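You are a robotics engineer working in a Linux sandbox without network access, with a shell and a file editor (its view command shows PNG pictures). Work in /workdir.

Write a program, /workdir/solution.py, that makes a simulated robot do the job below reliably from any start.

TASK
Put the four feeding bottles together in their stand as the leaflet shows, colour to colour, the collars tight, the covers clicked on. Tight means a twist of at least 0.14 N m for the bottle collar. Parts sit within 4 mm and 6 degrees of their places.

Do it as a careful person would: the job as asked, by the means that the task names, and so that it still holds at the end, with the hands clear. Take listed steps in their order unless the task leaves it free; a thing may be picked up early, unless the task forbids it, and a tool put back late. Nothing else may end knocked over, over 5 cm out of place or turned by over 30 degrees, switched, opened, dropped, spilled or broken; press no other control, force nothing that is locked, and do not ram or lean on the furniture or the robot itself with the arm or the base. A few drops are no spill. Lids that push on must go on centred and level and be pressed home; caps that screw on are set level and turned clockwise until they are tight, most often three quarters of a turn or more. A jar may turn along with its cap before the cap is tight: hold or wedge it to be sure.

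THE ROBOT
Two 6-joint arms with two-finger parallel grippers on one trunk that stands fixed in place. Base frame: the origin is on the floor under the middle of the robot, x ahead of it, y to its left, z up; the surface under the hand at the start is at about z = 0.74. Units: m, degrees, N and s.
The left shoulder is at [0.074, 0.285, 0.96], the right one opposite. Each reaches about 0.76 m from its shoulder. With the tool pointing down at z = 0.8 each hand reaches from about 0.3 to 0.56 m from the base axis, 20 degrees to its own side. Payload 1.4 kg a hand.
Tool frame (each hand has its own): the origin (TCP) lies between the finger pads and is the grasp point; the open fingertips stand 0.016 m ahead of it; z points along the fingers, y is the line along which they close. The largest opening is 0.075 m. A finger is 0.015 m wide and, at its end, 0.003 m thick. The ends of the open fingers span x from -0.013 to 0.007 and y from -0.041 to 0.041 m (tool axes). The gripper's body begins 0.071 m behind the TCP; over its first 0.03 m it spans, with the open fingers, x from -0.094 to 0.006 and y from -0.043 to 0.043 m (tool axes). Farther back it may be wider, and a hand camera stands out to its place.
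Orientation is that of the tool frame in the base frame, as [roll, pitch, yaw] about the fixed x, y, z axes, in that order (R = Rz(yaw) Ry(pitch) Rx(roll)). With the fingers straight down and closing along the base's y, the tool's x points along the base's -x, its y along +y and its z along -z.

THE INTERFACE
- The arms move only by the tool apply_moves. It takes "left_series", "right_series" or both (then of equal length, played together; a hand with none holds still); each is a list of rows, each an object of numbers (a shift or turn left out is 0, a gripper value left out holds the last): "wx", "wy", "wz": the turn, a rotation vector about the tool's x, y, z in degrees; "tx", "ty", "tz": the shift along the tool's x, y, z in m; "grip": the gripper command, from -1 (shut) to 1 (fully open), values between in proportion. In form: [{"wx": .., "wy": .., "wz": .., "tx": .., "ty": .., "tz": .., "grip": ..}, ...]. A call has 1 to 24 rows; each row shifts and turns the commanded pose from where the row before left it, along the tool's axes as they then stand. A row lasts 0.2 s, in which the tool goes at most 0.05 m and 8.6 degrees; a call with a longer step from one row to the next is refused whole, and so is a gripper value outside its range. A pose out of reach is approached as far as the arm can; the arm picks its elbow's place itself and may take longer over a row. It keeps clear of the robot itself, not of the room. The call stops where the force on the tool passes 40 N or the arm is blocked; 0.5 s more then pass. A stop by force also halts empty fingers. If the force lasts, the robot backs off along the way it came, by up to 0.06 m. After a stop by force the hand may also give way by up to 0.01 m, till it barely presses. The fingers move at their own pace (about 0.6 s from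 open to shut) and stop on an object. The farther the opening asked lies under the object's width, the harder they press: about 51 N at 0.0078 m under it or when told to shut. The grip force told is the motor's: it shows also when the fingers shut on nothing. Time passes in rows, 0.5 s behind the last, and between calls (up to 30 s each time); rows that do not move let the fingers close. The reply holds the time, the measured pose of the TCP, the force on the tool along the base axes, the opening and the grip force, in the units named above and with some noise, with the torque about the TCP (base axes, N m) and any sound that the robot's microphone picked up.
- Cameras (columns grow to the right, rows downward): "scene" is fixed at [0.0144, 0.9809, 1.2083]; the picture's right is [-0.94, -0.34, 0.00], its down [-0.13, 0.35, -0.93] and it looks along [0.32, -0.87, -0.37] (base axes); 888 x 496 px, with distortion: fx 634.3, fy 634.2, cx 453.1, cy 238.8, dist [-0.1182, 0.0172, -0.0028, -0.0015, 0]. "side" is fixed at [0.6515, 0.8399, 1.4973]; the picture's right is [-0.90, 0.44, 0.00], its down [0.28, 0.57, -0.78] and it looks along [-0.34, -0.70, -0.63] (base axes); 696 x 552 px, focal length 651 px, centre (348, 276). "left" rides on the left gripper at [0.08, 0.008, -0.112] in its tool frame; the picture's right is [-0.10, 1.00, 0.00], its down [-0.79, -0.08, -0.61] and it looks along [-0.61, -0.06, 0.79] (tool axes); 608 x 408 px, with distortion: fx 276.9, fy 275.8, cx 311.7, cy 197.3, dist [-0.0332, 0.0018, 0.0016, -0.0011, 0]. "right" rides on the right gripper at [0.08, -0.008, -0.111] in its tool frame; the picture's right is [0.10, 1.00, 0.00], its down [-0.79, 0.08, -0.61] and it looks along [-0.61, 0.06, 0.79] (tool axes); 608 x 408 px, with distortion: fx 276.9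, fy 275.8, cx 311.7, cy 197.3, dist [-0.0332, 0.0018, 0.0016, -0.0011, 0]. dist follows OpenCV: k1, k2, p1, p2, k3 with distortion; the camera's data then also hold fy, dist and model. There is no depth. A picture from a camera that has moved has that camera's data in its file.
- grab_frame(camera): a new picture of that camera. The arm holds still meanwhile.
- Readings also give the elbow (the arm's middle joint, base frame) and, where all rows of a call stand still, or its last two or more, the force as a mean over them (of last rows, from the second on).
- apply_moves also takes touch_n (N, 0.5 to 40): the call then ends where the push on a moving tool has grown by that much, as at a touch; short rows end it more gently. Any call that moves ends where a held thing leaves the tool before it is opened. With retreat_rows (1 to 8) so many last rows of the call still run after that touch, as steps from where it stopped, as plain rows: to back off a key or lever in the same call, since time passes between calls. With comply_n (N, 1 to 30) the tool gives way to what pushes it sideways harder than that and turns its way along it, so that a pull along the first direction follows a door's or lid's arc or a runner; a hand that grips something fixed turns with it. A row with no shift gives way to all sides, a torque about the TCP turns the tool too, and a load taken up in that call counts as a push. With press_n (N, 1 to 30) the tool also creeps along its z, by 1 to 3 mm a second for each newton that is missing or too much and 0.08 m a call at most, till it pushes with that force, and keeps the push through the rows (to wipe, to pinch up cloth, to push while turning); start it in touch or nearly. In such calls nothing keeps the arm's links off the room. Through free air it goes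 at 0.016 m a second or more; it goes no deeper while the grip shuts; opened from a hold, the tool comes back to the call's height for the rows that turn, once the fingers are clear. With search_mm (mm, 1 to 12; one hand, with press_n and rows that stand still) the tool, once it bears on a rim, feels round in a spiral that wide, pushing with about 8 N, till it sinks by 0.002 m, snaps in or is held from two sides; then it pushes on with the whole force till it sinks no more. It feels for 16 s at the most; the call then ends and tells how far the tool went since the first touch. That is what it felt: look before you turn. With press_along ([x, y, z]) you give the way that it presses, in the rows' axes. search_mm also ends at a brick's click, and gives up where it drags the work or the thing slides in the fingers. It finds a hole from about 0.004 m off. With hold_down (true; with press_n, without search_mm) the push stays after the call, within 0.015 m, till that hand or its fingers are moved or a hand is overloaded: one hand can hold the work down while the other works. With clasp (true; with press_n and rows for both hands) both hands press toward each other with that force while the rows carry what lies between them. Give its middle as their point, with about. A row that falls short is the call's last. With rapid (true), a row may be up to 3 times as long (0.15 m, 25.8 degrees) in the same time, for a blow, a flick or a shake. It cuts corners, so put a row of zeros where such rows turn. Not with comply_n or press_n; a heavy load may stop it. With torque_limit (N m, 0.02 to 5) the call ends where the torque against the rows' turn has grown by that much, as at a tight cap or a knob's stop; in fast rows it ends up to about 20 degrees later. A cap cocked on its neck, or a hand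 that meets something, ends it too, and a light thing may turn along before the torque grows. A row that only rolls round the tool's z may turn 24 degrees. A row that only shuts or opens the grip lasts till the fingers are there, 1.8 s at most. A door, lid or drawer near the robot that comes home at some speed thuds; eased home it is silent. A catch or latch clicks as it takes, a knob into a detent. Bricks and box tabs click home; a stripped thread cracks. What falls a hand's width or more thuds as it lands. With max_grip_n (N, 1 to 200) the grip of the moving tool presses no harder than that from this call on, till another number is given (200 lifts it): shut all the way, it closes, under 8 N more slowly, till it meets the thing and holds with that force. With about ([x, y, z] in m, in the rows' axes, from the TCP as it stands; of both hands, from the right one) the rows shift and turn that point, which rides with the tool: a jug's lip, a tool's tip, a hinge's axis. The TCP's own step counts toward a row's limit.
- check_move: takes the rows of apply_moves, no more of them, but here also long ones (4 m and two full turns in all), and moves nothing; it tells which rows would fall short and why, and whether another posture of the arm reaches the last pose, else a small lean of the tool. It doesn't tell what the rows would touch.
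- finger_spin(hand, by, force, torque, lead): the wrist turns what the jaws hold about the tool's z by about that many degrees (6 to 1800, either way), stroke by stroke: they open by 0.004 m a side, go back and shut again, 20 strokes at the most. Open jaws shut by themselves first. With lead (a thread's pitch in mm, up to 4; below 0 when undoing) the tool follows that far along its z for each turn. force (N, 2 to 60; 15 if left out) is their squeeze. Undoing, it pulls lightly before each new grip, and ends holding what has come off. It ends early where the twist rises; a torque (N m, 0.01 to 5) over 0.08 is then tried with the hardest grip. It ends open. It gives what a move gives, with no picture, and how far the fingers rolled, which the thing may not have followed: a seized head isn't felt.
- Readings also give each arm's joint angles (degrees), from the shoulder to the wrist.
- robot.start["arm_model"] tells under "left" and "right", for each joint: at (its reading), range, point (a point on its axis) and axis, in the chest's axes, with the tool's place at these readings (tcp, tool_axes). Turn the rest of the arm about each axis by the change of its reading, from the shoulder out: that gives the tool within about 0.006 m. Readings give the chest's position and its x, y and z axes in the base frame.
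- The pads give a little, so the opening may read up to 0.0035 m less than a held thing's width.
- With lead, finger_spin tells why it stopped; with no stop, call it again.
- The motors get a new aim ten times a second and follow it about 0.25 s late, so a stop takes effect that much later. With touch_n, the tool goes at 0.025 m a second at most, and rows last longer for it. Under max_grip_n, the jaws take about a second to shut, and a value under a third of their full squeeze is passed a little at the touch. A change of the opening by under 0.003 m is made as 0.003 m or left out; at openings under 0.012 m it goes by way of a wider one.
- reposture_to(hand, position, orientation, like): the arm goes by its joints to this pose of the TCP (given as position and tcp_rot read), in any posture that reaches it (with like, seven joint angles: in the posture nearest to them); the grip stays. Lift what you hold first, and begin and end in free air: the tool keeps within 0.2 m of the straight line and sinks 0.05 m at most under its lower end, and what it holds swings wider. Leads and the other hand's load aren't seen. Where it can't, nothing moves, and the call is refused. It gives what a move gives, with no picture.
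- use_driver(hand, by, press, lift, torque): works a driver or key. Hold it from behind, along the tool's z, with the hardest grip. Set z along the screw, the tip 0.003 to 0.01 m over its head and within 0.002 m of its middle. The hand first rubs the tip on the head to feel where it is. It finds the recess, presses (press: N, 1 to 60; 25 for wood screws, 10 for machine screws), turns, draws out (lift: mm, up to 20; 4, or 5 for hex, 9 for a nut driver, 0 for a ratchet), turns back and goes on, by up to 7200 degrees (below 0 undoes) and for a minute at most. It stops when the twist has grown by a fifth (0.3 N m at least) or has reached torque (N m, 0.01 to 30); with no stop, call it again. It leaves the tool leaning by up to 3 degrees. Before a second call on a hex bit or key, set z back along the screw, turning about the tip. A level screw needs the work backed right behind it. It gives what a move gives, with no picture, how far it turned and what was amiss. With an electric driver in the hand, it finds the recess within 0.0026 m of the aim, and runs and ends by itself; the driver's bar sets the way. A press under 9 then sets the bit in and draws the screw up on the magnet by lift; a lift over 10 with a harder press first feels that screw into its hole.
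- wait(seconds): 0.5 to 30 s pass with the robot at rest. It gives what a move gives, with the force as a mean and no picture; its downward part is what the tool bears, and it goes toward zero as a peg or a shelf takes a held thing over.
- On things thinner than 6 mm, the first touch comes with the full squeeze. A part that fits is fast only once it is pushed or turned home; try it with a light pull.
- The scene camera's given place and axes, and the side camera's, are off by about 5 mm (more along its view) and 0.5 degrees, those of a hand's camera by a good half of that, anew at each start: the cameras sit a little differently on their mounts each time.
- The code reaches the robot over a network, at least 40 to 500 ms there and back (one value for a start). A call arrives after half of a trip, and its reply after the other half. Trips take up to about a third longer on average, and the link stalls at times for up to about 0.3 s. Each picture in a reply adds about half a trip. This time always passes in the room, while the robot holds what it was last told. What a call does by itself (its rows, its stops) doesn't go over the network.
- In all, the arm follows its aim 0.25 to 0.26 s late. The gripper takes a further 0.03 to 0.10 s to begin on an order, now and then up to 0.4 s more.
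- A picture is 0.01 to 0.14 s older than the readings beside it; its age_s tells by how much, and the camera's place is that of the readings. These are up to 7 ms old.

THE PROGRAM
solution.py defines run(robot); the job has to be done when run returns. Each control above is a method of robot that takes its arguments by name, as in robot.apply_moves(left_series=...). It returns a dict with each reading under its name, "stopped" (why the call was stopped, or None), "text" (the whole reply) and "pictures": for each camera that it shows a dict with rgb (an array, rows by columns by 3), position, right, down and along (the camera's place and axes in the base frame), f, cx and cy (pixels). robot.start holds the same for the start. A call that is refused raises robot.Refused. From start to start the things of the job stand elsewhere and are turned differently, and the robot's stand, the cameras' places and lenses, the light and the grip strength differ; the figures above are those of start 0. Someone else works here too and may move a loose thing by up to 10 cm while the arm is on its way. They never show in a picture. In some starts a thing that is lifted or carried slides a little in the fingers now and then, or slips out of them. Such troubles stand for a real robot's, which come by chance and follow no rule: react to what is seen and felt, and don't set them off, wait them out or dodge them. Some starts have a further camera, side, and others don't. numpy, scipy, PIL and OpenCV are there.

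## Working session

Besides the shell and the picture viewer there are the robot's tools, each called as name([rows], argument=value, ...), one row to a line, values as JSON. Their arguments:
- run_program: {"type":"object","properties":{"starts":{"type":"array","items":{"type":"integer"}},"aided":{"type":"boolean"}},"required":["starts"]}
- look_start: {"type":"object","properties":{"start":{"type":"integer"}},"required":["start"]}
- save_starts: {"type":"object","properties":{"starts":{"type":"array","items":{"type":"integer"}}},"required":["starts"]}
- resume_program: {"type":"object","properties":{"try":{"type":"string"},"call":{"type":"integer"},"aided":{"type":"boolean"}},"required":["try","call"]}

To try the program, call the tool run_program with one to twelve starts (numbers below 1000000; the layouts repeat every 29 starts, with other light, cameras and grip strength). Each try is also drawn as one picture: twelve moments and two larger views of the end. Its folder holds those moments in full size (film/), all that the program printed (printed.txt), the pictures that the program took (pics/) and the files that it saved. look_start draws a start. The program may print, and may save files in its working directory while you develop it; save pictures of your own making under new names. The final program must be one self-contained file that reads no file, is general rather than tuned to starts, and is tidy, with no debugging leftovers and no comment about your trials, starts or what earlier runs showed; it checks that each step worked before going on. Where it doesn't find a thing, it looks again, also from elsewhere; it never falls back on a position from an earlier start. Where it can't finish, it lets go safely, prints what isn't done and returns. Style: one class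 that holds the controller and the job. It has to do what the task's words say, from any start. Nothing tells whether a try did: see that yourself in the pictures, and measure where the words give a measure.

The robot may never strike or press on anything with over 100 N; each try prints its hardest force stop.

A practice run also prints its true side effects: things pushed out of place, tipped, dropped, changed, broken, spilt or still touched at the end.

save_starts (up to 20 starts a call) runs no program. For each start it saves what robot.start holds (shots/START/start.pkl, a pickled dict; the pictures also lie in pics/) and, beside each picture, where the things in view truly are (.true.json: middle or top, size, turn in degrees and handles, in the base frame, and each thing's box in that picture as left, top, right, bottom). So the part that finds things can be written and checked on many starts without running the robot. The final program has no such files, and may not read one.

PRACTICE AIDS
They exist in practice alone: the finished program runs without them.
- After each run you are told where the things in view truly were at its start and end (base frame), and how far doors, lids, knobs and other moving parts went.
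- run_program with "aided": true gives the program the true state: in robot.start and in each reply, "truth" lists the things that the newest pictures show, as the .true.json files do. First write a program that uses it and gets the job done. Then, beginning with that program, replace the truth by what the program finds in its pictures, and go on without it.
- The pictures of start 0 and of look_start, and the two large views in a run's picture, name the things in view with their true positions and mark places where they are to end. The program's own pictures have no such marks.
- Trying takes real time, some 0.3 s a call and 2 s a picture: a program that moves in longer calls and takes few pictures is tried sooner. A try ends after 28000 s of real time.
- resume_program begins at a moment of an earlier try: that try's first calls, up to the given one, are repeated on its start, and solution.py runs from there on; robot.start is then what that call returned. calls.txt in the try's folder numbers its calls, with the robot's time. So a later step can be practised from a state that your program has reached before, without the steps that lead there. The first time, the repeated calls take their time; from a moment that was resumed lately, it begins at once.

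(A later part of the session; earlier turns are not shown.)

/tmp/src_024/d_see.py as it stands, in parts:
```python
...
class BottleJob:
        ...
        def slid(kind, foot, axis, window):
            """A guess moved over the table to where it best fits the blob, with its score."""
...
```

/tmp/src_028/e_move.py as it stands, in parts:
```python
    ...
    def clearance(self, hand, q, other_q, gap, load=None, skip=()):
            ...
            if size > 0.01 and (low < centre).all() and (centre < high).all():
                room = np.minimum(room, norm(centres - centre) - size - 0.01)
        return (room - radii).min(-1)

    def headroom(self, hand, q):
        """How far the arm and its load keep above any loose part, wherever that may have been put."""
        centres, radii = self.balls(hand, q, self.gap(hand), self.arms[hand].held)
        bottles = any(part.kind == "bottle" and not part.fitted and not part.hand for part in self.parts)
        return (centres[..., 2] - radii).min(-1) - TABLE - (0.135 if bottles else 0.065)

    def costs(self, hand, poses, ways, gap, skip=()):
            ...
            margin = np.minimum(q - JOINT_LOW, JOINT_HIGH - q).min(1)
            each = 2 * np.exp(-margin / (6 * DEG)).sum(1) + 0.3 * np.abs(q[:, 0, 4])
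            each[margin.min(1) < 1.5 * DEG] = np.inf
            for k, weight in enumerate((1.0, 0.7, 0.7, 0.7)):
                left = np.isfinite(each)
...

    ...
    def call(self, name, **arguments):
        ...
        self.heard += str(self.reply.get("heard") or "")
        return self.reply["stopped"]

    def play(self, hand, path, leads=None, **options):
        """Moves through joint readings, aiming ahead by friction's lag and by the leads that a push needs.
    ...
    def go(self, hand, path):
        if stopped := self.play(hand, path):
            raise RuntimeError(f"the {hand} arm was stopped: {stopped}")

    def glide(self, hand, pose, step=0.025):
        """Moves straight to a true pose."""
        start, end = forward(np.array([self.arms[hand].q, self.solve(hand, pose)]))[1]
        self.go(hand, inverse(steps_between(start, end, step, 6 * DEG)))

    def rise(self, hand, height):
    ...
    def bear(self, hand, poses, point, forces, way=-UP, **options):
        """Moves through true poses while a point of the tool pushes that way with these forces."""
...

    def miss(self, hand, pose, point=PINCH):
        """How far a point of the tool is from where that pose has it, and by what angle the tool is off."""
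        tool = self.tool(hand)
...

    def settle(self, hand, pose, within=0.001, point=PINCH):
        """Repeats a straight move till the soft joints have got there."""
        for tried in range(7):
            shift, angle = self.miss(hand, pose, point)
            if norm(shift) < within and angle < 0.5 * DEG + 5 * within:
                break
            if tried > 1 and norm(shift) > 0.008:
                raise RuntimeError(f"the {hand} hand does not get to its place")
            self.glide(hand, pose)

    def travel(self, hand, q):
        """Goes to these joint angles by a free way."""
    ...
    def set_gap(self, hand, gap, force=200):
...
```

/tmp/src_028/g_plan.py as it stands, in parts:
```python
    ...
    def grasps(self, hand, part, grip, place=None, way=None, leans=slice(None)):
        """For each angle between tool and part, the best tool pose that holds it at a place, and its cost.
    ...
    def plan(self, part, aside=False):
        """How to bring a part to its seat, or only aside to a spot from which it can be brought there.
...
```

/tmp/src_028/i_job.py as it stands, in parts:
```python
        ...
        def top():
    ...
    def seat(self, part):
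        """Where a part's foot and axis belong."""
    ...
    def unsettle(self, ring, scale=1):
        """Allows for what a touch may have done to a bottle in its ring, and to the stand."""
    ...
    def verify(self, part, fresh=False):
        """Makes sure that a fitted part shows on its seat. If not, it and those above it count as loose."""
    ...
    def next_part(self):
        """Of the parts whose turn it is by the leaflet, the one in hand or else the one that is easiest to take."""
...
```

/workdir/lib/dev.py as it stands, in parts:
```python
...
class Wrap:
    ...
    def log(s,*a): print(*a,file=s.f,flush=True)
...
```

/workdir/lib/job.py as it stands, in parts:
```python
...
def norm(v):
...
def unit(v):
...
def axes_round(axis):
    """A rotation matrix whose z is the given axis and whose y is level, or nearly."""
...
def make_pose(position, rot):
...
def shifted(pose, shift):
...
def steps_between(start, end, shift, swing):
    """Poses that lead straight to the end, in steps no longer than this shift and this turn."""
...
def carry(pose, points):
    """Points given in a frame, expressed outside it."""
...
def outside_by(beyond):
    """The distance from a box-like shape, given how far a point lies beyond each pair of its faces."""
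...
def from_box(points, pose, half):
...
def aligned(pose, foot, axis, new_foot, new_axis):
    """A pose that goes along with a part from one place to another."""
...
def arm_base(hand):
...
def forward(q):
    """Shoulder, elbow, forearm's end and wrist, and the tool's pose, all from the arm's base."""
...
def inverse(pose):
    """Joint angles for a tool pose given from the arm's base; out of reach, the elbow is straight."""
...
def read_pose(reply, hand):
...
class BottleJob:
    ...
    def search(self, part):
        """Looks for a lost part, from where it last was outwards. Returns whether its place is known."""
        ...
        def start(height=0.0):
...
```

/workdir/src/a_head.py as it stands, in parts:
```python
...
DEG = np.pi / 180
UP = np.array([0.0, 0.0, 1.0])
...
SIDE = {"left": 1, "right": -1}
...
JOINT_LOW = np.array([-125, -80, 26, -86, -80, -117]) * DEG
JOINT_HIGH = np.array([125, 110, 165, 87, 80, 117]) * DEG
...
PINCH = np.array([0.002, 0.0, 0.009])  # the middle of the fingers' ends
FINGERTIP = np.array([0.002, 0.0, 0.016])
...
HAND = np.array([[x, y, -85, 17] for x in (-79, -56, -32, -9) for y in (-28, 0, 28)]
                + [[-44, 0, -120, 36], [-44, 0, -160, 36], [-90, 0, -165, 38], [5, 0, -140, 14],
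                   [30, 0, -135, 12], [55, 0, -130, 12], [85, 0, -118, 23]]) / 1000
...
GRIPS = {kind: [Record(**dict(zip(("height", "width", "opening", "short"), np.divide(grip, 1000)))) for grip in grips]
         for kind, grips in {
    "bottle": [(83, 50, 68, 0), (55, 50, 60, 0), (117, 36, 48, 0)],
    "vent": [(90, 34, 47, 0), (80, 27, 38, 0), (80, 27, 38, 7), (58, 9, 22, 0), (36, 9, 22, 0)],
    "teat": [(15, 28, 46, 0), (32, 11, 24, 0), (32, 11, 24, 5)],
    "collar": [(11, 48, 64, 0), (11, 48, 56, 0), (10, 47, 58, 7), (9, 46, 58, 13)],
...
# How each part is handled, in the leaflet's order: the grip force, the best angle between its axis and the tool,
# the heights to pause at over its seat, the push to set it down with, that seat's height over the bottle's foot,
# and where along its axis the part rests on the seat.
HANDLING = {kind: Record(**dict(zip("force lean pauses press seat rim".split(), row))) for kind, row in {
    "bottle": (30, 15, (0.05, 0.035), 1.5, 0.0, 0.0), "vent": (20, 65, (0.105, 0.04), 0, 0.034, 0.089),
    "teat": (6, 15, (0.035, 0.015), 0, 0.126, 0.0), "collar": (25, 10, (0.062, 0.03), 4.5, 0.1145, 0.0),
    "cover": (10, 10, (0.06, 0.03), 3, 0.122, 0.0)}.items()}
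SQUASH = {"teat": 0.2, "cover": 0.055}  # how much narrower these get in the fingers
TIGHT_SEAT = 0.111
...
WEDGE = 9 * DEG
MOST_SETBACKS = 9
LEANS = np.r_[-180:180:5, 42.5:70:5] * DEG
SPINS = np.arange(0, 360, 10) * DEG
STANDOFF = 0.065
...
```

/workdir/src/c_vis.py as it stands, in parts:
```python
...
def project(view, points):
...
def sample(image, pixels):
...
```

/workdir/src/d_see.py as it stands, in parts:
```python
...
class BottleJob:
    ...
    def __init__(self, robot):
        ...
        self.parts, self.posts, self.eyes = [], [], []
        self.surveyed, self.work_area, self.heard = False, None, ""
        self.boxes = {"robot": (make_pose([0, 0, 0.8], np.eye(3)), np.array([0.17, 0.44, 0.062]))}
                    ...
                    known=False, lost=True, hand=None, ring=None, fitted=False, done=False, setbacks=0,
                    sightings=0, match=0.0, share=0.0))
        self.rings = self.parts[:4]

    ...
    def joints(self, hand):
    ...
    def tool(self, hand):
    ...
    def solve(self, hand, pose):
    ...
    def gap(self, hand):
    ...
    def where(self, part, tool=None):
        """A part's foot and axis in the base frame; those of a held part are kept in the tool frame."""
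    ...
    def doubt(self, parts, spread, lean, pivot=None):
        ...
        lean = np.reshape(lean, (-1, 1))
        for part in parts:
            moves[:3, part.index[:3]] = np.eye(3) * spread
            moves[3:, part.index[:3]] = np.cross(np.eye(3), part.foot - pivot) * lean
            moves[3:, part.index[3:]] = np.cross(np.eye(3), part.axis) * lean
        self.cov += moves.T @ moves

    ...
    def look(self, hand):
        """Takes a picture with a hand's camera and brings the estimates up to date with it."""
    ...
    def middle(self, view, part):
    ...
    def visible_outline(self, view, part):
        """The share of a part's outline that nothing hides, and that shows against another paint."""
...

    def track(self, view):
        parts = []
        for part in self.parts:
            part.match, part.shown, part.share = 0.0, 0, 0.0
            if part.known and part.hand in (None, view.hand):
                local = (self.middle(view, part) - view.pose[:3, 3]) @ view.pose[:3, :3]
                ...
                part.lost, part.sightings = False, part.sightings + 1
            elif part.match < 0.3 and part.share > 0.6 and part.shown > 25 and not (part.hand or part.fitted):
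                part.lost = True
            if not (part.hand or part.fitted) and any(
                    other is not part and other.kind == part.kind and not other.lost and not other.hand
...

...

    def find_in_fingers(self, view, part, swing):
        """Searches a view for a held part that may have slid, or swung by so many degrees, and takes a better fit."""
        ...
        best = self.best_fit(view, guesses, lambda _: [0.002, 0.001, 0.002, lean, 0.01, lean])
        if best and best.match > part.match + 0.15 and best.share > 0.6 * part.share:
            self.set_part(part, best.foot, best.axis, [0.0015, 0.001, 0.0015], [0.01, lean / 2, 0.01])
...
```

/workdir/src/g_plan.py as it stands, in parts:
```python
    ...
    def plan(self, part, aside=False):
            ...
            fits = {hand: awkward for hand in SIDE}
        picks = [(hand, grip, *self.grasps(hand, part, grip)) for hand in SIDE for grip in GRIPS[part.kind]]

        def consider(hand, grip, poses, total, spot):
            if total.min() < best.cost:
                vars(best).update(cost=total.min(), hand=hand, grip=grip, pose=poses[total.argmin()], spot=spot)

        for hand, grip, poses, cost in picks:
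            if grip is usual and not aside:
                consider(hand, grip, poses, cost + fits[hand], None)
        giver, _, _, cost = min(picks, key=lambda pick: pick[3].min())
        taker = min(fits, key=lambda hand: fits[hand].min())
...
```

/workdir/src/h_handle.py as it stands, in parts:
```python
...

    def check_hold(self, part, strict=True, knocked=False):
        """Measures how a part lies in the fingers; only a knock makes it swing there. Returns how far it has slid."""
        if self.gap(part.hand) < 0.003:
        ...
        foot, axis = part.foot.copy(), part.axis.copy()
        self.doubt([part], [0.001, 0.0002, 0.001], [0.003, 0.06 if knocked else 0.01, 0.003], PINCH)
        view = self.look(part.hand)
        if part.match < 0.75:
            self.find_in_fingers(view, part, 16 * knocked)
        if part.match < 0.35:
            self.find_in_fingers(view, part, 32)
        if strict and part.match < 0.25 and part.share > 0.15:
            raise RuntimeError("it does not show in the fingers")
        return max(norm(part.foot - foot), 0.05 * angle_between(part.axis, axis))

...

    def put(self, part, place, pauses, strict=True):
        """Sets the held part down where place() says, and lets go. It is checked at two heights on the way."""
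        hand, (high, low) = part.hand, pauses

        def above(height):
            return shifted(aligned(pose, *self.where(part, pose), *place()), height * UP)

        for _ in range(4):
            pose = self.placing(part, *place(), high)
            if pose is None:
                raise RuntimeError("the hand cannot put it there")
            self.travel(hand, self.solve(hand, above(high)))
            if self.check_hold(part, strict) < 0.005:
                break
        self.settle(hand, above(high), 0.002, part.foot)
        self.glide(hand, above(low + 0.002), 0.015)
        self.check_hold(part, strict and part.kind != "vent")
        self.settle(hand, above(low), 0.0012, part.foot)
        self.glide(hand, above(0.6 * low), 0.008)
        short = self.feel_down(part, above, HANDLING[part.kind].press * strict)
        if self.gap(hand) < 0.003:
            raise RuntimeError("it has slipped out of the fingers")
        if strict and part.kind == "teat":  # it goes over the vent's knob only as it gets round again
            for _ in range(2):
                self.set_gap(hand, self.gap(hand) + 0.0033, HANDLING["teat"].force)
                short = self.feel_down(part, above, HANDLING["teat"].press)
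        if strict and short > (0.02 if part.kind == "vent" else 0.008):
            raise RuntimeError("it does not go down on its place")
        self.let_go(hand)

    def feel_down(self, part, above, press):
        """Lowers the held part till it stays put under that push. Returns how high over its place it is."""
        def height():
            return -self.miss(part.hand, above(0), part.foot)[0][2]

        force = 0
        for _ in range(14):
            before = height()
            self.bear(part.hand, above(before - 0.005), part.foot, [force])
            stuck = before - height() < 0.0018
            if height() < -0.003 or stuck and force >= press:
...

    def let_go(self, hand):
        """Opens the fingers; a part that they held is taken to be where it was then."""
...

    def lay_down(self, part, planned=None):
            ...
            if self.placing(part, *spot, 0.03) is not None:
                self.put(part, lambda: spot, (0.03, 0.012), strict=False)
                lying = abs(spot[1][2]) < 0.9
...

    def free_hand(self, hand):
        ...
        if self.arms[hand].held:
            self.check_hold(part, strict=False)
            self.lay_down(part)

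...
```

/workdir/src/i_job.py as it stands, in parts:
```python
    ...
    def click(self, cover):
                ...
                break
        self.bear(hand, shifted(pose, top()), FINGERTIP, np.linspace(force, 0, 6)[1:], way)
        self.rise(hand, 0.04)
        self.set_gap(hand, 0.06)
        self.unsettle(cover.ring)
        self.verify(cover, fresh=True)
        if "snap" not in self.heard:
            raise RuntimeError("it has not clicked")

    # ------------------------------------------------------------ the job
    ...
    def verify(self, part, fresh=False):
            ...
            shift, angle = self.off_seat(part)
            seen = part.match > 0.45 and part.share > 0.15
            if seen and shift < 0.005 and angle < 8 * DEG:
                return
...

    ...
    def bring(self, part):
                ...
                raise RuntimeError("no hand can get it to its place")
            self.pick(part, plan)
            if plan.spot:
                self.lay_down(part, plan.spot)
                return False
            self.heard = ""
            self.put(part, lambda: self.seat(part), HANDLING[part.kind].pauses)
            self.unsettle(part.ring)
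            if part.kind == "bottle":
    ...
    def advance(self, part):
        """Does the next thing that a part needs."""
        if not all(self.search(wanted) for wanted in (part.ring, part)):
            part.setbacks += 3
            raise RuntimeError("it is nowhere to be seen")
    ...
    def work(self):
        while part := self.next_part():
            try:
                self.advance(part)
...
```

```bash
cd /workdir && grep -h "out of reach" runs/02[78]*/log.txt | sed 's/\[[^]]*\]//g' | cut -c1-330 | head -40; grep -c "out of reach" runs/02[78]*/log.txt
```

```text
  #214 450.9 right_series=2   F T g47.3/0 right hand out of reach, approached as far as the arm can: row 2 (row 2: the arm would meet the robot's body; short by 0.006 m and 0.0 degrees) right hand out of reach, approached as far as the arm can=row 2 (row 2: the arm would meet the robot's body; short by 0.006 m and 0.0 degrees)
  #215 452.1 right_series=1   F T g47.3/0 right hand out of reach, approached as far as the arm can: row 1 (row 1: the arm would meet the robot's body; short by 0.007 m and 0.0 degrees) right hand out of reach, approached as far as the arm can=row 1 (row 1: the arm would meet the robot's body; short by 0.007 m and 0.0 degrees)
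  #216 453.4 right_series=1   F T g47.3/0 right hand out of reach, approached as far as the arm can: row 1 (row 1: the arm would meet the robot's body; short by 0.006 m and 1.0 degrees) right hand out of reach, approached as far as the arm can=row 1 (row 1: the arm would meet the robot's body; short by 0.006 m and 1.0 degrees)
  #217 454.6 right_series=1   F T g47.3/0 right hand out of reach, approached as far as the arm can: row 1 (row 1: the arm would meet the robot's body; short by 0.006 m and 1.0 degrees) right hand out of reach, approached as far as the arm can=row 1 (row 1: the arm would meet the robot's body; short by 0.006 m and 1.0 degrees)
  #218 455.8 right_series=1   F T g47.3/0 right hand out of reach, approached as far as the arm can: row 1 (row 1: the arm would meet the robot's body; short by 0.007 m and 1.0 degrees) right hand out of reach, approached as far as the arm can=row 1 (row 1: the arm would meet the robot's body; short by 0.007 m and 1.0 degrees)
  #219 457.0 right_series=1   F T g47.3/0 right hand out of reach, approached as far as the arm can: row 1 (row 1: the arm would meet the robot's body; short by 0.007 m and 1.0 degrees) right hand out of reach, approached as far as the arm can=row 1 (row 1: the arm would meet the robot's body; short by 0.007 m and 1.0 degrees)
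  #220 458.3 right_series=1   F T g47.3/0 right hand out of reach, approached as far as the arm can: row 1 (row 1: the arm would meet the robot's body; short by 0.006 m and 1.0 degrees) right hand out of reach, approached as far as the arm can=row 1 (row 1: the arm would meet the robot's body; short by 0.006 m and 1.0 degrees)
  #221 459.4 right_series=1   F T g47.3/0 right hand out of reach, approached as far as the arm can: row 1 (row 1: the arm would meet the robot's body; short by 0.006 m and 1.0 degrees) right hand out of reach, approached as far as the arm can=row 1 (row 1: the arm would meet the robot's body; short by 0.006 m and 1.0 degrees)
  #461 628.9 left_series=3   F T g20.0/9 left hand out of reach, approached as far as the arm can: row 2 (row 2: joint 4 at its end (1 is at the shoulder); short by 0.012 m and 1.0 degrees) left hand out of reach, approached as far as the arm can=row 2 (row 2: joint 4 at its end (1 is at the shoulder); short by 0.012 m and 1.0 d
  #666 1025.6 left_series=7   F T g46.0/0 left hand out of reach, approached as far as the arm can: row 6 (row 6: the arm would meet the robot's body; short by 0.025 m and 4.0 degrees) left hand out of reach, approached as far as the arm can=row 6 (row 6: the arm would meet the robot's body; short by 0.025 m and 4.0 degrees)
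  #794 1212.1 left_series=2   F T g20.5/8 left hand out of reach, approached as far as the arm can: row 1 (row 1: joint 4 at its end (1 is at the shoulder); short by 0.014 m and 2.0 degrees) left hand out of reach, approached as far as the arm can=row 1 (row 1: joint 4 at its end (1 is at the shoulder); short by 0.014 m and 2.0 
  #795 1212.8 left_series=1   F T g20.5/8 left hand out of reach, approached as far as the arm can: row 1 (row 1: joint 4 at its end (1 is at the shoulder); short by 0.005 m and 1.0 degrees) left hand out of reach, approached as far as the arm can=row 1 (row 1: joint 4 at its end (1 is at the shoulder); short by 0.005 m and 1.0 
  #798 1215.2 left_series=1   F T g20.5/8 left hand out of reach, approached as far as the arm can: row 1 (row 1: joint 4 at its end (1 is at the shoulder); short by 0.008 m and 0.0 degrees) left hand out of reach, approached as far as the arm can=row 1 (row 1: joint 4 at its end (1 is at the shoulder); short by 0.008 m and 0.0 
  #805 1221.2 left_series=1   F T g20.5/8 left hand out of reach, approached as far as the arm can: row 1 (row 1: joint 4 at its end (1 is at the shoulder); short by 0.008 m and 0.0 degrees) left hand out of reach, approached as far as the arm can=row 1 (row 1: joint 4 at its end (1 is at the shoulder); short by 0.008 m and 0.0 
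  #810 1225.0 left_series=1   F T g20.5/8 left hand out of reach, approached as far as the arm can: row 1 (row 1: joint 4 at its end (1 is at the shoulder); short by 0.004 m and 1.0 degrees) left hand out of reach, approached as far as the arm can=row 1 (row 1: joint 4 at its end (1 is at the shoulder); short by 0.004 m and 1.0 
  #813 1227.7 left_series=4   F T g45.5/0 left hand out of reach, approached as far as the arm can: row 1 (row 1: joint 4 at its end (1 is at the shoulder); short by 0.01 m and 0.0 degrees) left hand out of reach, approached as far as the arm can=row 1 (row 1: joint 4 at its end (1 is at the shoulder); short by 0.01 m and 0.0 de
  #817 1233.9 left_series=24   F T g63.7/0 left hand out of reach, approached as far as the arm can: row 1 (row 1: joint 4 at its end (1 is at the shoulder); short by 0.012 m and 1.0 degrees) left hand out of reach, approached as far as the arm can=row 1 (row 1: joint 4 at its end (1 is at the shoulder); short by 0.012 m and 1.0
  #1025 1707.9 right_series=7   F T g63.7/0 right hand out of reach, approached as far as the arm can: row 6 (row 6: the arm would meet the robot's body; short by 0.006 m and 1.0 degrees) stops so far: 3, the hardest at 40 N right hand out of reach, approached as far as the arm can=row 6 (row 6: the arm would meet the robot's bo
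  #353 563.5 left_series=7   F T g45.6/0 left hand out of reach, approached as far as the arm can: row 6 (row 6: the arm would meet the robot's body; short by 0.009 m and 1.0 degrees) left hand out of reach, approached as far as the arm can=row 6 (row 6: the arm would meet the robot's body; short by 0.009 m and 1.0 degrees)
  #355 566.0 left_series=6   F T g45.6/0 left hand out of reach, approached as far as the arm can: row 1 (row 1: the arm would meet the robot's body; short by 0.036 m and 4.0 degrees) left hand out of reach, approached as far as the arm can=row 1 (row 1: the arm would meet the robot's body; short by 0.036 m and 4.0 degrees)
  #1125 1560.8 right_series=5   F T g46.7/10 right hand out of reach, approached as far as the arm can: row 4 (row 4: the arm would meet the robot's body; short by 0.009 m and 2.0 degrees) right hand out of reach, approached as far as the arm can=row 4 (row 4: the arm would meet the robot's body; short by 0.009 m and 2.0 degrees
runs/027_start19/log.txt:0
runs/027_start20/log.txt:0
runs/027_start21/log.txt:0
runs/027_start23/log.txt:0
runs/027_start24/log.txt:0
runs/027_start27/log.txt:0
runs/027_start28/log.txt:0
runs/028_start30/log.txt:8
runs/028_start31/log.txt:10
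runs/028_start35/log.txt:2
runs/028_start37/log.txt:0
runs/028_start40/log.txt:0
runs/028_start41/log.txt:0
runs/028_start50/log.txt:0
runs/028_start51/log.txt:0
runs/028_start53/log.txt:0
runs/028_start55/log.txt:1
```

```bash
cd /workdir && cat runs/028*/log.txt | grep "^  #" | sed -E 's/.* g[0-9.]+\/[0-9]+ ?//' | grep -v '^$' | sed -E 's/[0-9]+(\.[0-9]+)?/N/g' | cut -c1-200 | sort | uniq -c | sort -rn | head -30
```

```text
    720 stops so far: N, the hardest at N N stops so far=N, the hardest at N N
    487 stops so far: N stops so far=N
     40 stopped in row N (left hand): the torque grew by the amount asked; the commanded pose is now the measured one
     31 stopped in row N (right hand): the torque grew by the amount asked; the commanded pose is now the measured one
     25 heard: snap heard=snap
      9 right hand out of reach, approached as far as the arm can: row N (row N: the arm would meet the robot's body; short by N m and N degrees) right hand out of reach, approached as far as the arm can=row 
      8 left hand out of reach, approached as far as the arm can: row N (row N: joint N at its end (N is at the shoulder); short by N m and N degrees) left hand out of reach, approached as far as the arm can=
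      5 stops so far: N, the hardest at N N stopped in row N (right hand): the force on the tool passed its limit at N N (the readings are from after the stop); the commanded pose is now the measured one stop
      5 stops so far: N, the hardest at N N stopped in row N (left hand): the torque grew by the amount asked; the commanded pose is now the measured one stops so far=N, the hardest at N N
      5 stops so far: N stopped in row N (right hand): the arm was blocked (hand on something outside); the commanded pose is now the measured one stops so far=N
      4 stops so far: N, the hardest at N N stopped in row N (right hand): the torque grew by the amount asked; the commanded pose is now the measured one stops so far=N, the hardest at N N
      4 heard: thud heard=thud
      4 heard: snap stops so far: N, the hardest at N N heard=snap stops so far=N, the hardest at N N
      3 left hand out of reach, approached as far as the arm can: row N (row N: the arm would meet the robot's body; short by N m and N degrees) left hand out of reach, approached as far as the arm can=row N 
      3 heard: thud stops so far: N heard=thud stops so far=N
      2 heard: snap stops so far: N stopped in row N (right hand): the arm was blocked (hand on something outside); the commanded pose is now the measured one heard=snap stops so far=N
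      2 heard: snap stops so far: N heard=snap stops so far=N
      1 stops so far: N, the hardest at N N stopped in row N (left hand): the force on the tool passed its limit at N N (the readings are from after the stop); the commanded pose is now the measured one stops
      1 stops so far: N stopped in row N (left hand): the arm was blocked (hand on something outside); the commanded pose is now the measured one stops so far=N
      1 stopped in row N (right hand): the held thing left the tool; the commanded pose is now the measured one
      1 stopped in row N (left hand): the held thing left the tool; the commanded pose is now the measured one
      1 right hand out of reach, approached as far as the arm can: row N (row N: the arm would meet the robot's body; short by N m and N degrees) stops so far: N, the hardest at N N right hand out of reach, a
      1 heard: thud, thud, thud, thud stops so far: N heard=thud, thud, thud, thud stops so far=N
      1 heard: thud, thud stops so far: N heard=thud, thud stops so far=N
      1 heard: thud stopped in row N (right hand): the held thing left the tool; the commanded pose is now the measured one heard=thud
```

```bash
cd /workdir && cat > /tmp/body.py <<'EOF'
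import sys;sys.path.insert(0,'/workdir/lib')
from dev import *
import glob
rows=[]
for f in sorted(glob.glob('/workdir/runs/02[78]*/log.txt')):
    for l in open(f):
        m=re.match(r'  #(\d+) \S+ (left|right)_series.*?(\[.*?\]) (\[.*?\]) F.* g([\d.]+)/',l)
        if m: rows.append((f[14:25],int(m[1]),m[2],eval(m[3]),eval(m[4]),float(m[5])/1e3,"robot's body" in l))
out=[]
for r,n,h,p,rot,g,ref in rows:
    pose=make_pose(np.array(p)-arm_base(h),Rotation.from_euler('xyz',rot,degrees=True).as_matrix())
    q=inverse(pose);pts,tool=forward(q)
    c=carry(tool,np.r_[HAND[:,:3],[[0,.04,.016],[0,-.04,.016]]]);rad=np.r_[HAND[:,3],.002,.002]
    u=pts[1]-pts[0];t=np.clip((c-pts[0])@u/(u@u),0,1);du=(norm(c-pts[0]-t[:,None]*u)-rad)
    ped=outside_by(np.c_[norm(c[:,:2]),c[:,2]])-rad
    box=from_box(c+arm_base(h),make_pose([0,0,.8],np.eye(3)),np.array([.17,.44,.062]))-rad
    out.append((r,n,h,ref,du.min(),du.argmin(),ped.min(),ped.argmin(),box.min(),box.argmin(),q/DEG,c[box.argmin()]+arm_base(h)))
for o in out:
    if o[3]: print(*o[:3],'upper %.3f(%d) ped %.3f(%d) box %.3f(%d)'%o[4:10],o[10].round(),o[11].round(3))
for k,name in((4,'upper'),(6,'ped'),(8,'box')):
    print(name)
    for o in sorted((o for o in out if not o[3]),key=lambda o:o[k])[:40:4]: print('  ',*o[:3],'upper %.3f(%d) ped %.3f(%d) box %.3f(%d)'%o[4:10],o[10].round(),o[11].round(3))
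EOF
python3 /tmp/body.py
```

```text
028_start30 214 right upper 0.182(18) ped 0.190(18) box -0.017(19) [ 52.  32. 120.  44. -13. -43.] [ 0.15 -0.12  0.77]
028_start30 215 right upper 0.182(18) ped 0.189(18) box -0.017(19) [ 52.  32. 120.  44. -13. -43.] [ 0.15 -0.12  0.77]
028_start30 216 right upper 0.182(18) ped 0.189(18) box -0.017(19) [ 52.  32. 120.  44. -13. -43.] [ 0.15 -0.12  0.77]
028_start30 217 right upper 0.182(18) ped 0.189(18) box -0.017(19) [ 52.  32. 120.  44. -13. -43.] [ 0.15 -0.12  0.77]
028_start30 218 right upper 0.182(18) ped 0.189(18) box -0.017(19) [ 52.  32. 120.  44. -13. -43.] [ 0.15 -0.12  0.77]
028_start30 219 right upper 0.182(18) ped 0.189(18) box -0.017(19) [ 52.  32. 120.  44. -13. -43.] [ 0.15 -0.12  0.77]
028_start30 220 right upper 0.182(18) ped 0.189(18) box -0.017(19) [ 52.  32. 120.  44. -13. -43.] [ 0.15 -0.12  0.77]
028_start30 221 right upper 0.182(18) ped 0.189(18) box -0.017(19) [ 52.  32. 120.  44. -13. -43.] [ 0.15 -0.12  0.77]
028_start31 666 left upper 0.032(18) ped 0.041(18) box 0.066(20) [  5. -48. 146.  55.  17.  28.] [0.2  0.24 0.92]
028_start31 1025 right upper 0.039(18) ped 0.058(18) box 0.069(20) [-28. -33. 137.  55.  -2.  -9.] [ 0.2  -0.42  0.92]
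028_start35 353 left upper 0.039(18) ped 0.058(18) box 0.070(19) [ 25. -32. 138.  54.   4.  10.] [0.21 0.41 0.92]
028_start35 355 left upper 0.039(18) ped 0.058(18) box 0.070(19) [ 25. -32. 138.  54.   4.  10.] [0.21 0.41 0.92]
028_start55 1125 right upper 0.119(18) ped 0.096(18) box -0.015(18) [ 13.  10. 149.   5.  -2.  -6.] [ 0.18 -0.28  0.86]
upper
   028_start37 53 right upper 0.068(18) ped 0.101(18) box 0.074(20) [-25. -16. 127.  63.  -1. -13.] [ 0.21 -0.42  0.92]
   028_start31 923 left upper 0.075(18) ped 0.102(18) box 0.094(19) [ 25. -17. 127.  57.   4.   9.] [0.24 0.42 0.93]
   028_start31 860 right upper 0.090(18) ped 0.116(18) box 0.091(20) [-27. -17. 127.  59.  -3. -24.] [ 0.23 -0.44  0.93]
   028_start50 271 left upper 0.095(18) ped 0.109(18) box 0.041(19) [  3.  23. 132.  41.   4. -16.] [0.21 0.32 0.77]
   028_start51 431 left upper 0.096(18) ped 0.106(18) box 0.023(20) [ -9.  14. 137.  40.  18.  31.] [0.2  0.21 0.8 ]
   028_start51 423 left upper 0.100(18) ped 0.118(18) box 0.028(20) [-12.  14. 131.  49.  13.  30.] [0.2  0.22 0.82]
   028_start50 275 left upper 0.103(18) ped 0.105(18) box 0.015(18) [  2.  28. 135.  34.   4. -17.] [0.18 0.26 0.9 ]
   028_start40 152 left upper 0.107(18) ped 0.121(18) box 0.043(18) [ -7.   2. 138.  23.  -1.  -5.] [0.2  0.27 0.92]
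   028_start51 428 left upper 0.110(18) ped 0.106(18) box 0.005(18) [ -9.  20. 139.  32.  16.  32.] [0.18 0.33 0.89]
   028_start51 419 left upper 0.111(18) ped 0.117(18) box 0.021(20) [-11.  23. 134.  40.  13.  31.] [0.19 0.22 0.78]
ped
   028_start31 910 right upper 0.070(18) ped 0.098(18) box 0.083(20) [-25. -17. 128.  58.   0.  -7.] [ 0.23 -0.43  0.92]
   028_start31 923 left upper 0.075(18) ped 0.102(18) box 0.094(19) [ 25. -17. 127.  57.   4.   9.] [0.24 0.42 0.93]
   028_start31 1022 left upper 0.080(18) ped 0.105(18) box 0.093(19) [-19. -20. 129.  58.  -1. -20.] [0.24 0.26 0.92]
   028_start40 146 left upper 0.086(18) ped 0.106(18) box 0.099(18) [ -8.  -9. 132.  41.  -1.  -6.] [0.18 0.27 0.98]
   028_start53 406 right upper 0.096(18) ped 0.108(18) box 0.037(18) [  7.  -1. 142.  23.  -3. -11.] [ 0.19 -0.31  0.92]
   028_start40 148 left upper 0.094(18) ped 0.113(18) box 0.066(18) [ -8.  -3. 136.  31.  -1.  -6.] [0.19 0.27 0.95]
   028_start51 419 left upper 0.111(18) ped 0.117(18) box 0.021(20) [-11.  23. 134.  40.  13.  31.] [0.19 0.22 0.78]
   028_start53 408 right upper 0.122(18) ped 0.118(18) box 0.013(18) [  8.   9. 143.  12.  -3. -11.] [ 0.2  -0.3   0.88]
   028_start51 415 left upper 0.115(18) ped 0.118(18) box 0.023(18) [-11.  23. 134.  38.  13.  31.] [0.2  0.33 0.9 ]
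   028_start40 151 left upper 0.104(18) ped 0.119(18) box 0.045(18) [ -7.   1. 138.  24.  -1.  -6.] [0.2  0.27 0.92]
box
   028_start30 222 right upper 0.181(18) ped 0.188(18) box -0.019(19) [ 52.  32. 120.  43. -13. -42.] [ 0.15 -0.12  0.77]
   028_start55 225 left upper 0.182(14) ped 0.178(2) box -0.011(19) [ -35.   24.  140.   24.   17. -107.] [0.16 0.1  0.76]
   028_start30 441 right upper 0.147(18) ped 0.139(18) box -0.001(18) [-36.  19. 136.  13.   1.   1.] [ 0.19 -0.4   0.87]
   028_start51 430 left upper 0.109(18) ped 0.104(18) box 0.003(18) [ -9.  21. 139.  32.  17.  31.] [0.18 0.33 0.89]
   028_start30 210 right upper 0.181(18) ped 0.211(18) box 0.005(19) [ 49.  27. 112.  56. -12. -45.] [ 0.18 -0.11  0.82]
   028_start51 531 left upper 0.236(18) ped 0.236(18) box 0.008(9) [-62.  31. 117.  17.   9.  24.] [ 0.2  -0.    0.85]
   028_start51 529 left upper 0.237(18) ped 0.236(18) box 0.009(9) [-62.  31. 117.  17.   9.  24.] [ 0.2  -0.01  0.85]
   028_start55 1040 right upper 0.144(18) ped 0.140(18) box 0.009(18) [-46.   8. 143.  10.   8.  22.] [ 0.2  -0.38  0.88]
   028_start51 564 left upper 0.266(14) ped 0.318(18) box 0.010(20) [-56.  35. 118.   4.  39.  54.] [ 0.18 -0.07  0.76]
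   028_start51 528 left upper 0.236(18) ped 0.237(18) box 0.010(9) [-62.  30. 117.  18.   9.  25.] [ 0.2  -0.    0.86]
```

```bash
cd /workdir && python3 -c "
import pickle
s=pickle.load(open('shots/0/start.pkl','rb'))
m=s['arm_model']['left']
print(type(m), m.keys() if isinstance(m,dict) else '')
print(m)
" | cut -c1-1500; cat tools/dry.py; cat tools/ev.py | head -30
```

```text
<class 'dict'> dict_keys(['at', 'range', 'point', 'axis', 'slides', 'tcp', 'tool_axes'])
{'at': [47.45, 23.66, 0.0, 80.11, 76.0, 90.16, 47.31], 'range': [[-148.0, 173.0], [-88.0, 118.0], [0.0, 0.0], [2.0, 175.0], [-88.0, 88.0], [2.0, 178.0], [-118.0, 118.0]], 'point': [[0.06, 0.3, -0.0409], [0.0735, 0.2852, 0.0], [0.0735, 0.2852, 0.0], [0.1451, 0.2072, 0.2418], [0.3157, 0.0214, 0.2418], [0.3427, -0.0079, 0.1679], [0.3161, 0.0211, 0.1325]], 'axis': [[0.0, 0.0, -1.0], [0.7367, 0.6762, 0.0], [0.0, 0.0, 0.0], [0.7367, 0.6762, 0.0], [0.7367, 0.6762, 0.0], [0.6762, -0.7367, 0.004], [-0.0047, 0.0011, 1.0]], 'slides': [False, False, False, False, False, False, False], 'tcp': [0.2727, 0.0211, 0.0013], 'tool_axes': [[-1.0, 0.0024, -0.0047], [0.0024, 1.0, -0.0011], [0.0047, -0.0011, -1.0]]}
"""dry.py run_start ... : plays the whole job from the survey's checkpoint, with moves left out"""
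import sys;sys.path.insert(0,'/workdir/lib');sys.path.insert(0,'/workdir/tools')
from dev import *
from why import load
from multiprocessing import Pool
import io,contextlib
os.chdir('/tmp')
def dry(a,stop=None):
    J=load(a.split('_')[0],int(a.split('start')[1]));out=[];t=time.process_time();J.save=lambda n:None
    for p in J.parts:
        if p.lost and p.known: p.lost=False
        if p.lost: p.setbacks=99;out.append(J.nm(p)+':LOST')
    def pick(p,r):
        if stop and r.cost>TIGHT_SPOT: stop(J,p)
        out.append('%s:%.0f'%(p.kind[:3],r.cost)+('(h%.0f)>'%(r.grip.height*1e3) if r.spot else '')+'!!'*int(r.cost>TIGHT_SPOT))
    def lay(p,spot): J.set_part(p,*spot,.001,.01)
    def put(p,place,pauses): J.set_part(p,*place(),.001,.01)
    def screw(c,k,a): out.append('[%s%.0f/%.0f/%.0fN%s]'%(k.hand[0],k.cost,k.angle/DEG,k.force,'D'*int(abs(k.push[0])>2))+'!!'*int(k.cost>TIGHT_SPOT));return True
    def recover():
        out.append('**FAIL**');J.cur.setbacks=99
        if stop: stop(J,J.cur)
    adv=J.advance
    def advance(p): J.cur=p;adv(p)
    J.advance=advance;J.pick=pick;J.lay_down=lay;J.put=put;J.screw=screw;J.recover=recover
    J.rise=J.look=J.verify=J.park=J.set_gap=J.travel=J.settle=J.glide=lambda *a,**k:None
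    def bear(h,P,pt,f,way):
        J.heard='snap'
        if f[0]==2: out.append('{%s%.0f/%.2f/%.0f}'%(h[0],np.arccos(-P[2,2])/DEG,norm(way[:2]),np.abs(yielding(J.solve(h,P),pt,20*way)).max()/DEG))
    J.bear=bear;J.search=lambda p:True
    f=io.StringIO()
    with contextlib.redirect_stdout(f if not stop else sys.stdout): J.work()
    return '%s cpu %.0f '%(a,time.process_time()-t)+' '.join(out)+' '+f.getvalue().replace('\n',' ')
if __name__=='__main__':
    for r in Pool(2).imap(dry,sys.argv[1:]): print(r,flush=True)
"""ev.py run_start:frame:name ... : the picture, its paint and the edge search for a part, from the saved job state"""
import sys;sys.path.insert(0,'/workdir/tools')
from edges import *
def at(run,k):
    s=int(run.split('start')[1])
    class Rb: start=pickle.load(open(f'/workdir/shots/{s%29}/start.pkl','rb'))
    J=Dev(Rb());J.keep=0;J.log=print;d=pickle.load(open(f'/workdir/runs/{run}/d/{k:03d}.pkl','rb'));J.unpack(d['job']);J.reply=d['r']
    return J,d
if __name__=='__main__':
    ims=[]
    for a in sys.argv[1:]:
        run,k,name=a.split(':');J,d=at(run,int(k));v=J.open_view(d['cam'],d['pic']);J.track(v);p=[p for p in J.parts if J.nm(p).startswith(name)][0]
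        print(a,p.foot*1e3,p.axis,'m%.2f s%.2f'%(p.match,p.share),'rack hue',J.arms[d['cam']].rack_hue);ims+=edge_im(J,v,p,int(os.environ.get('K',3)),int(os.environ.get('H',70)))
    cv2.imwrite('/workdir/v/a.jpg',mont(ims,4))
```

```bash
cd /workdir && cat > /tmp/e2.py <<'EOF'
import sys;sys.path.insert(0,'/workdir/tools')
from ed import sub
# ---- handling table
sub('src/a_head.py','''# the heights to pause at over its seat, the push to set it down with, that seat's height over the bottle's foot,
# and where along its axis the part rests on the seat.
HANDLING = {kind: Record(**dict(zip("force lean pauses press seat rim".split(), row))) for kind, row in {
    "bottle": (30, 15, (0.05, 0.035), 1.5, 0.0, 0.0), "vent": (20, 65, (0.105, 0.04), 0, 0.034, 0.089),
    "teat": (6, 15, (0.035, 0.015), 0, 0.126, 0.0), "collar": (25, 10, (0.062, 0.03), 4.5, 0.1145, 0.0),
    "cover": (10, 10, (0.06, 0.03), 3, 0.122, 0.0)}.items()}
''','''# the heights to pause at over its seat, the push to set it down with, the height from which it may be let go,
# the seat's height over the bottle's foot, and where along its axis the part rests on the seat.
HANDLING = {kind: Record(**dict(zip("force lean pauses press proud seat rim".split(), row))) for kind, row in {
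    "bottle": (30, 15, (0.05, 0.035), 1.5, 0.008, 0.0, 0.0),
    "vent": (20, 65, (0.105, 0.04), 0, 0.018, 0.034, 0.089),
    "teat": (6, 15, (0.035, 0.015), 0, 0.0085, 0.126, 0.0),
    "collar": (25, 10, (0.062, 0.03), 4.5, 0.008, 0.1145, 0.0),
    "cover": (10, 10, (0.06, 0.03), 3, 0.008, 0.122, 0.0)}.items()}
# Shifts in the hand's level axes to try in turn when a part catches on a rim.
NUDGES = np.array([[0, 0, 0], [0, 0, 0], [2, 0, 0], [-2, 0, 0], [0, 2, 0], [0, -2, 0]]) / 1000
''')
sub('src/a_head.py','''MOST_SETBACKS = 9
''','''MOST_SETBACKS = 9
MOST_KNOCKS = 6
''')
# ---- seeing
sub('src/d_see.py','''self.surveyed, self.work_area, self.heard = False, None, ""''','''self.surveyed, self.work_area, self.heard, self.knocks = False, None, "", 0''')
sub('src/d_see.py','''sightings=0, match=0.0, share=0.0))''','''failed=[], sightings=0, match=0.0, share=0.0, filled=0.0))''')
sub('src/d_see.py','''            part.match, part.shown, part.share = 0.0, 0, 0.0
''','''            part.match, part.shown, part.share, part.filled = 0.0, 0, 0.0, 0.0
''')
sub('src/d_see.py','''    def track(self, view):
''','''    def paint_within(self, view, part):
        """The share of a part's picture that has its paint."""
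        centre = project(view, self.middle(view, part))
        pixels = centre + (self.visible_outline(view, part)[0].pixels - centre) * np.reshape([0.1, 0.4, 0.7], (3, 1, 1))
        return sample(view.paint[part.paint], pixels).mean()

    def track(self, view):
''')
sub('src/d_see.py','''        for part in parts:
            if part.match > 0.6 and part.share > 0.3:
''','''        for part in parts:
            if part.kind == "cover" and part.shown >= 8:  # its glossy outline may mirror other colours
                part.filled = self.paint_within(view, part)
            if part.match > 0.6 and part.share > 0.3:
''')
sub('src/d_see.py','''            elif part.match < 0.3 and part.share > 0.6 and part.shown > 25 and not (part.hand or part.fitted):
                part.lost = True
''','''            elif part.match < 0.3 and part.share > 0.6 and part.shown > 25 and not (part.hand or part.fitted):
                part.lost = True
''')
sub('src/d_see.py','''best.match > part.match + 0.15 and best.share''','''best.match > max(part.match + 0.15, 0.5 + swing / 150) and best.share''')
# ---- keeping clear
sub('src/e_move.py','''                room = np.minimum(room, norm(centres - centre) - size - 0.01)
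        return (room - radii).min(-1)
''','''                room = np.minimum(room, norm(centres - centre) - size - 0.01)
        return np.minimum((room - radii).min(-1), self.room_from_body(hand, q, gap))

    def room_from_body(self, hand, q, gap):
        """How far the camera and the fingertips keep from the robot's body as the robot reckons, by its readings."""
        ends = carry(forward(q)[1], np.array([HAND[-1, :3], *(FINGERTIP + np.outer([-0.5, 0.5], [0, gap, 0]))]))
        trunk = from_box(ends + arm_base(hand), *self.boxes["robot"]) - [HAND[-1, 3], 0, 0]
        return np.minimum(trunk.min(-1) + 0.008, norm(ends[..., 0, :]) - 0.105)
''')
sub('src/e_move.py','''            each = 2 * np.exp(-margin / (6 * DEG)).sum(1) + 0.3 * np.abs(q[:, 0, 4])
''','''            each = 2 * np.exp(-margin / (6 * DEG)).sum(1) + 0.3 * np.abs(q[:, 0, 4])
            each += 4 * np.exp(-margin[:, 2] / (7 * DEG))  # a straight elbow leaves no reach for corrections
''')
# ---- moving
sub('src/e_move.py','''        return self.reply["stopped"]
''','''        return self.reply["stopped"] or ("it is out of reach" if "out of reach" in self.reply["text"] else None)
''')
sub('src/e_move.py','''        if stopped := self.play(hand, path):
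            raise RuntimeError(f"the {hand} arm was stopped: {stopped}")
''','''        if stopped := self.play(hand, path):
            self.knocks += "force" in stopped or "blocked" in stopped
            raise RuntimeError(f"the {hand} arm was stopped: {stopped}")
        if norm((forward(path[-1])[1] - read_pose(self.reply, hand))[:3, 3]) > 0.035:
            raise RuntimeError(f"the {hand} arm has not arrived")
''')
sub('src/e_move.py','''        self.go(hand, inverse(steps_between(start, end, step, 6 * DEG)))
''','''        self.go(hand, np.clip(inverse(steps_between(start, end, step, 6 * DEG)), JOINT_LOW + DEG, JOINT_HIGH - DEG))
''')
sub('src/e_move.py','''    def miss(self, hand, pose, point=PINCH):
''','''    def ease(self, hand):
        """Takes the push off a hand without moving it."""
        self.arms[hand].q, self.arms[hand].lag = self.joints(hand), np.zeros(6)
        self.play(hand, [self.joints(hand)])

    def miss(self, hand, pose, point=PINCH):
''')
sub('src/e_move.py','''        """Repeats a straight move till the soft joints have got there."""
        for tried in range(7):
            shift, angle = self.miss(hand, pose, point)
            if norm(shift) < within and angle < 0.5 * DEG + 5 * within:
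                break
            if tried > 1 and norm(shift) > 0.008:
                raise RuntimeError(f"the {hand} hand does not get to its place")
            self.glide(hand, pose)
''','''        """Repeats a straight move till the soft joints have got there, and backs off if something holds them up."""
        shifts = []
        for _ in range(7):
            shift, angle = self.miss(hand, pose, point)
            if norm(shift) < within and angle < 0.5 * DEG + 5 * within:
                break
            if len(shifts) > 1 and norm(shift) > 0.004 and norm(shift - shifts[-2]) < 0.3 * norm(shift):
                self.glide(hand, shifted(self.tool(hand), -2 * shift))
                raise RuntimeError(f"the {hand} hand does not get to its place")
            shifts.append(shift)
            self.glide(hand, pose)
''')
# ---- planning
sub('src/g_plan.py','''        picks = [(hand, grip, *self.grasps(hand, part, grip)) for hand in SIDE for grip in GRIPS[part.kind]]

        def consider(hand, grip, poses, total, spot):
            if total.min() < best.cost:
                vars(best).update(cost=total.min(), hand=hand, grip=grip, pose=poses[total.argmin()], spot=spot)
''','''        picks = [(hand, grip, *self.grasps(hand, part, grip)) for hand in SIDE for grip in GRIPS[part.kind]]
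        for hand, grip, _, cost in picks:
            cost += sum(1.5 * (np.abs(LEANS - old.lean) < 6 * DEG) for old in part.failed
                        if old.hand == hand and old.grip == grip)

        def consider(hand, grip, poses, total, spot):
            if total.min() < best.cost:
                vars(best).update(cost=total.min(), hand=hand, grip=grip, pose=poses[total.argmin()],
                                  lean=LEANS[total.argmin()], spot=spot)
''')
# ---- handling
sub('src/h_handle.py','''    def check_hold(self, part, strict=True, knocked=False):
        """Measures how a part lies in the fingers; only a knock makes it swing there. Returns how far it has slid."""''',
'''    def check_hold(self, part, strict=True, swing=0):
        """Measures how a part lies in the fingers, where it may have swung so many degrees. Returns its slide."""''')
sub('src/h_handle.py','''0.06 if knocked else 0.01, 0.003]''','''0.01 + swing / 500, 0.003]''')
sub('src/h_handle.py','''part, 16 * knocked)''','''part, swing)''')
sub('src/h_handle.py','''        if part.match < 0.35:
            self.find_in_fingers(view, part, 32)
        if strict and part.match < 0.25 and part.share > 0.15:
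''','''        if part.match < 0.35:
            self.find_in_fingers(view, part, 32)
        if strict and part.match < 0.25 and part.filled < 0.6 and part.share > 0.15:
''')
s=open('/workdir/src/h_handle.py').read()
a=s.index('    def put(self');b=s.index('    def let_go(self')
s=s[:a]+'''    def put(self, part, place, pauses, strict=True):
        """Sets the held part down where place() says, and lets go. It is checked at two heights on the way."""
        hand, how, (high, low), nudge = part.hand, HANDLING[part.kind], pauses, NUDGES[0]

        def above(height):
            level = axes_round(unit(pose[:3, 1] * [1, 1, 0]))[:, [1, 2, 0]]
            return shifted(aligned(pose, *self.where(part, pose), *place()), height * UP + level @ nudge)

        for _ in range(4):
            pose = self.placing(part, *place(), high)
            if pose is None:
                raise RuntimeError("the hand cannot put it there")
            self.travel(hand, self.solve(hand, above(high)))
            slide = self.check_hold(part, strict, 16 * (part.kind == "vent"))  # its long tube swings easily
            if strict and part.ring.lost:
                raise RuntimeError("the stand is not where it was")
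            if slide < 0.005:
                break
        self.settle(hand, above(high), 0.002, part.foot)
        for tried, nudge in enumerate(NUDGES):
            self.glide(hand, above(low + 0.002), 0.015)
            self.check_hold(part, strict and part.kind != "vent", 8 * bool(tried))
            self.settle(hand, above(low), 0.0012, part.foot)
            self.glide(hand, above(0.6 * low), 0.008)
            if self.feel_down(part, above, how.press * strict) < how.proud or not strict:
                break
            self.ease(hand)
        else:
            raise RuntimeError("it does not go down on its place")
        if part.kind == "teat":  # it goes over the vent's knob only as it gets round again
            self.set_gap(hand, self.gap(hand) + 0.0065, how.force)
            self.bear(hand, above(-0.002), part.foot, [0])
        else:
            self.ease(hand)
        self.let_go(hand)

    def feel_down(self, part, above, press):
        """Lowers the held part till it stays put under that push. Returns how high over its place it is."""
        def height():
            return -self.miss(part.hand, above(0), part.foot)[0][2]

        force, floor = 0, 0.003 if part.kind == "teat" else -0.003
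        for _ in range(14):
            before = height()
            self.bear(part.hand, above(max(before - 0.005, floor - 0.003)), part.foot, [force])
            if self.gap(part.hand) < 0.003:
                raise RuntimeError("it has slipped out of the fingers")
            stuck, caught = before - height() < 0.0018, height() > HANDLING[part.kind].proud
            if height() < floor or stuck and force >= (min(press, 1.5) if caught else press):
                break
            force = force + 1.5 if stuck else max(force - 1.5, 0)
        return height()

'''+s[b:]
open('/workdir/src/h_handle.py','w').write(s)
sub('src/h_handle.py','''            self.check_hold(part, strict=False)
''','''            self.check_hold(part, False, 16)
''')
# ---- job
sub('src/i_job.py','''        self.bear(hand, shifted(pose, top()), FINGERTIP, np.linspace(force, 0, 6)[1:], way)
        self.rise(hand, 0.04)
        self.set_gap(hand, 0.06)
        self.unsettle(cover.ring)
        self.verify(cover, fresh=True)
        if "snap" not in self.heard:
            raise RuntimeError("it has not clicked")
''','''        cover.done = "snap" in self.heard
        self.bear(hand, shifted(pose, top()), FINGERTIP, np.linspace(force, 0, 6)[1:], way)
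        self.rise(hand, 0.04)
        self.set_gap(hand, 0.06)
        self.unsettle(cover.ring)
        if "snap" not in self.heard:
            self.verify(cover, fresh=True)
            raise RuntimeError("it has not clicked")
        self.look(hand)
''')
sub('src/i_job.py','''            seen = part.match > 0.45 and part.share > 0.15
''','''            seen = (part.match > 0.45 or tried > 1 and part.filled > 0.75) and part.share > 0.15
''')
sub('src/i_job.py','''            self.heard = ""
            self.put(''','''            self.put(''')
sub('src/i_job.py','''            self.pick(part, plan)
            if plan.spot:
                self.lay_down(part, plan.spot)
                return False
''','''            part.failed.append(plan)  # unless it works
            self.pick(part, plan)
            if plan.spot:
                self.lay_down(part, plan.spot)
                part.failed.pop()
                return False
''')
sub('src/i_job.py','''        if not all(self.search(wanted) for wanted in (part.ring, part)):
''','''        self.heard = ""
        if not (self.find_stand() and self.search(part)):
''')
sub('src/i_job.py','''        while part := self.next_part():
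''','''        while self.knocks < MOST_KNOCKS and (part := self.next_part()):
''')
EOF
python3 /tmp/e2.py && tools/build.sh
```

```text
(no output)
```

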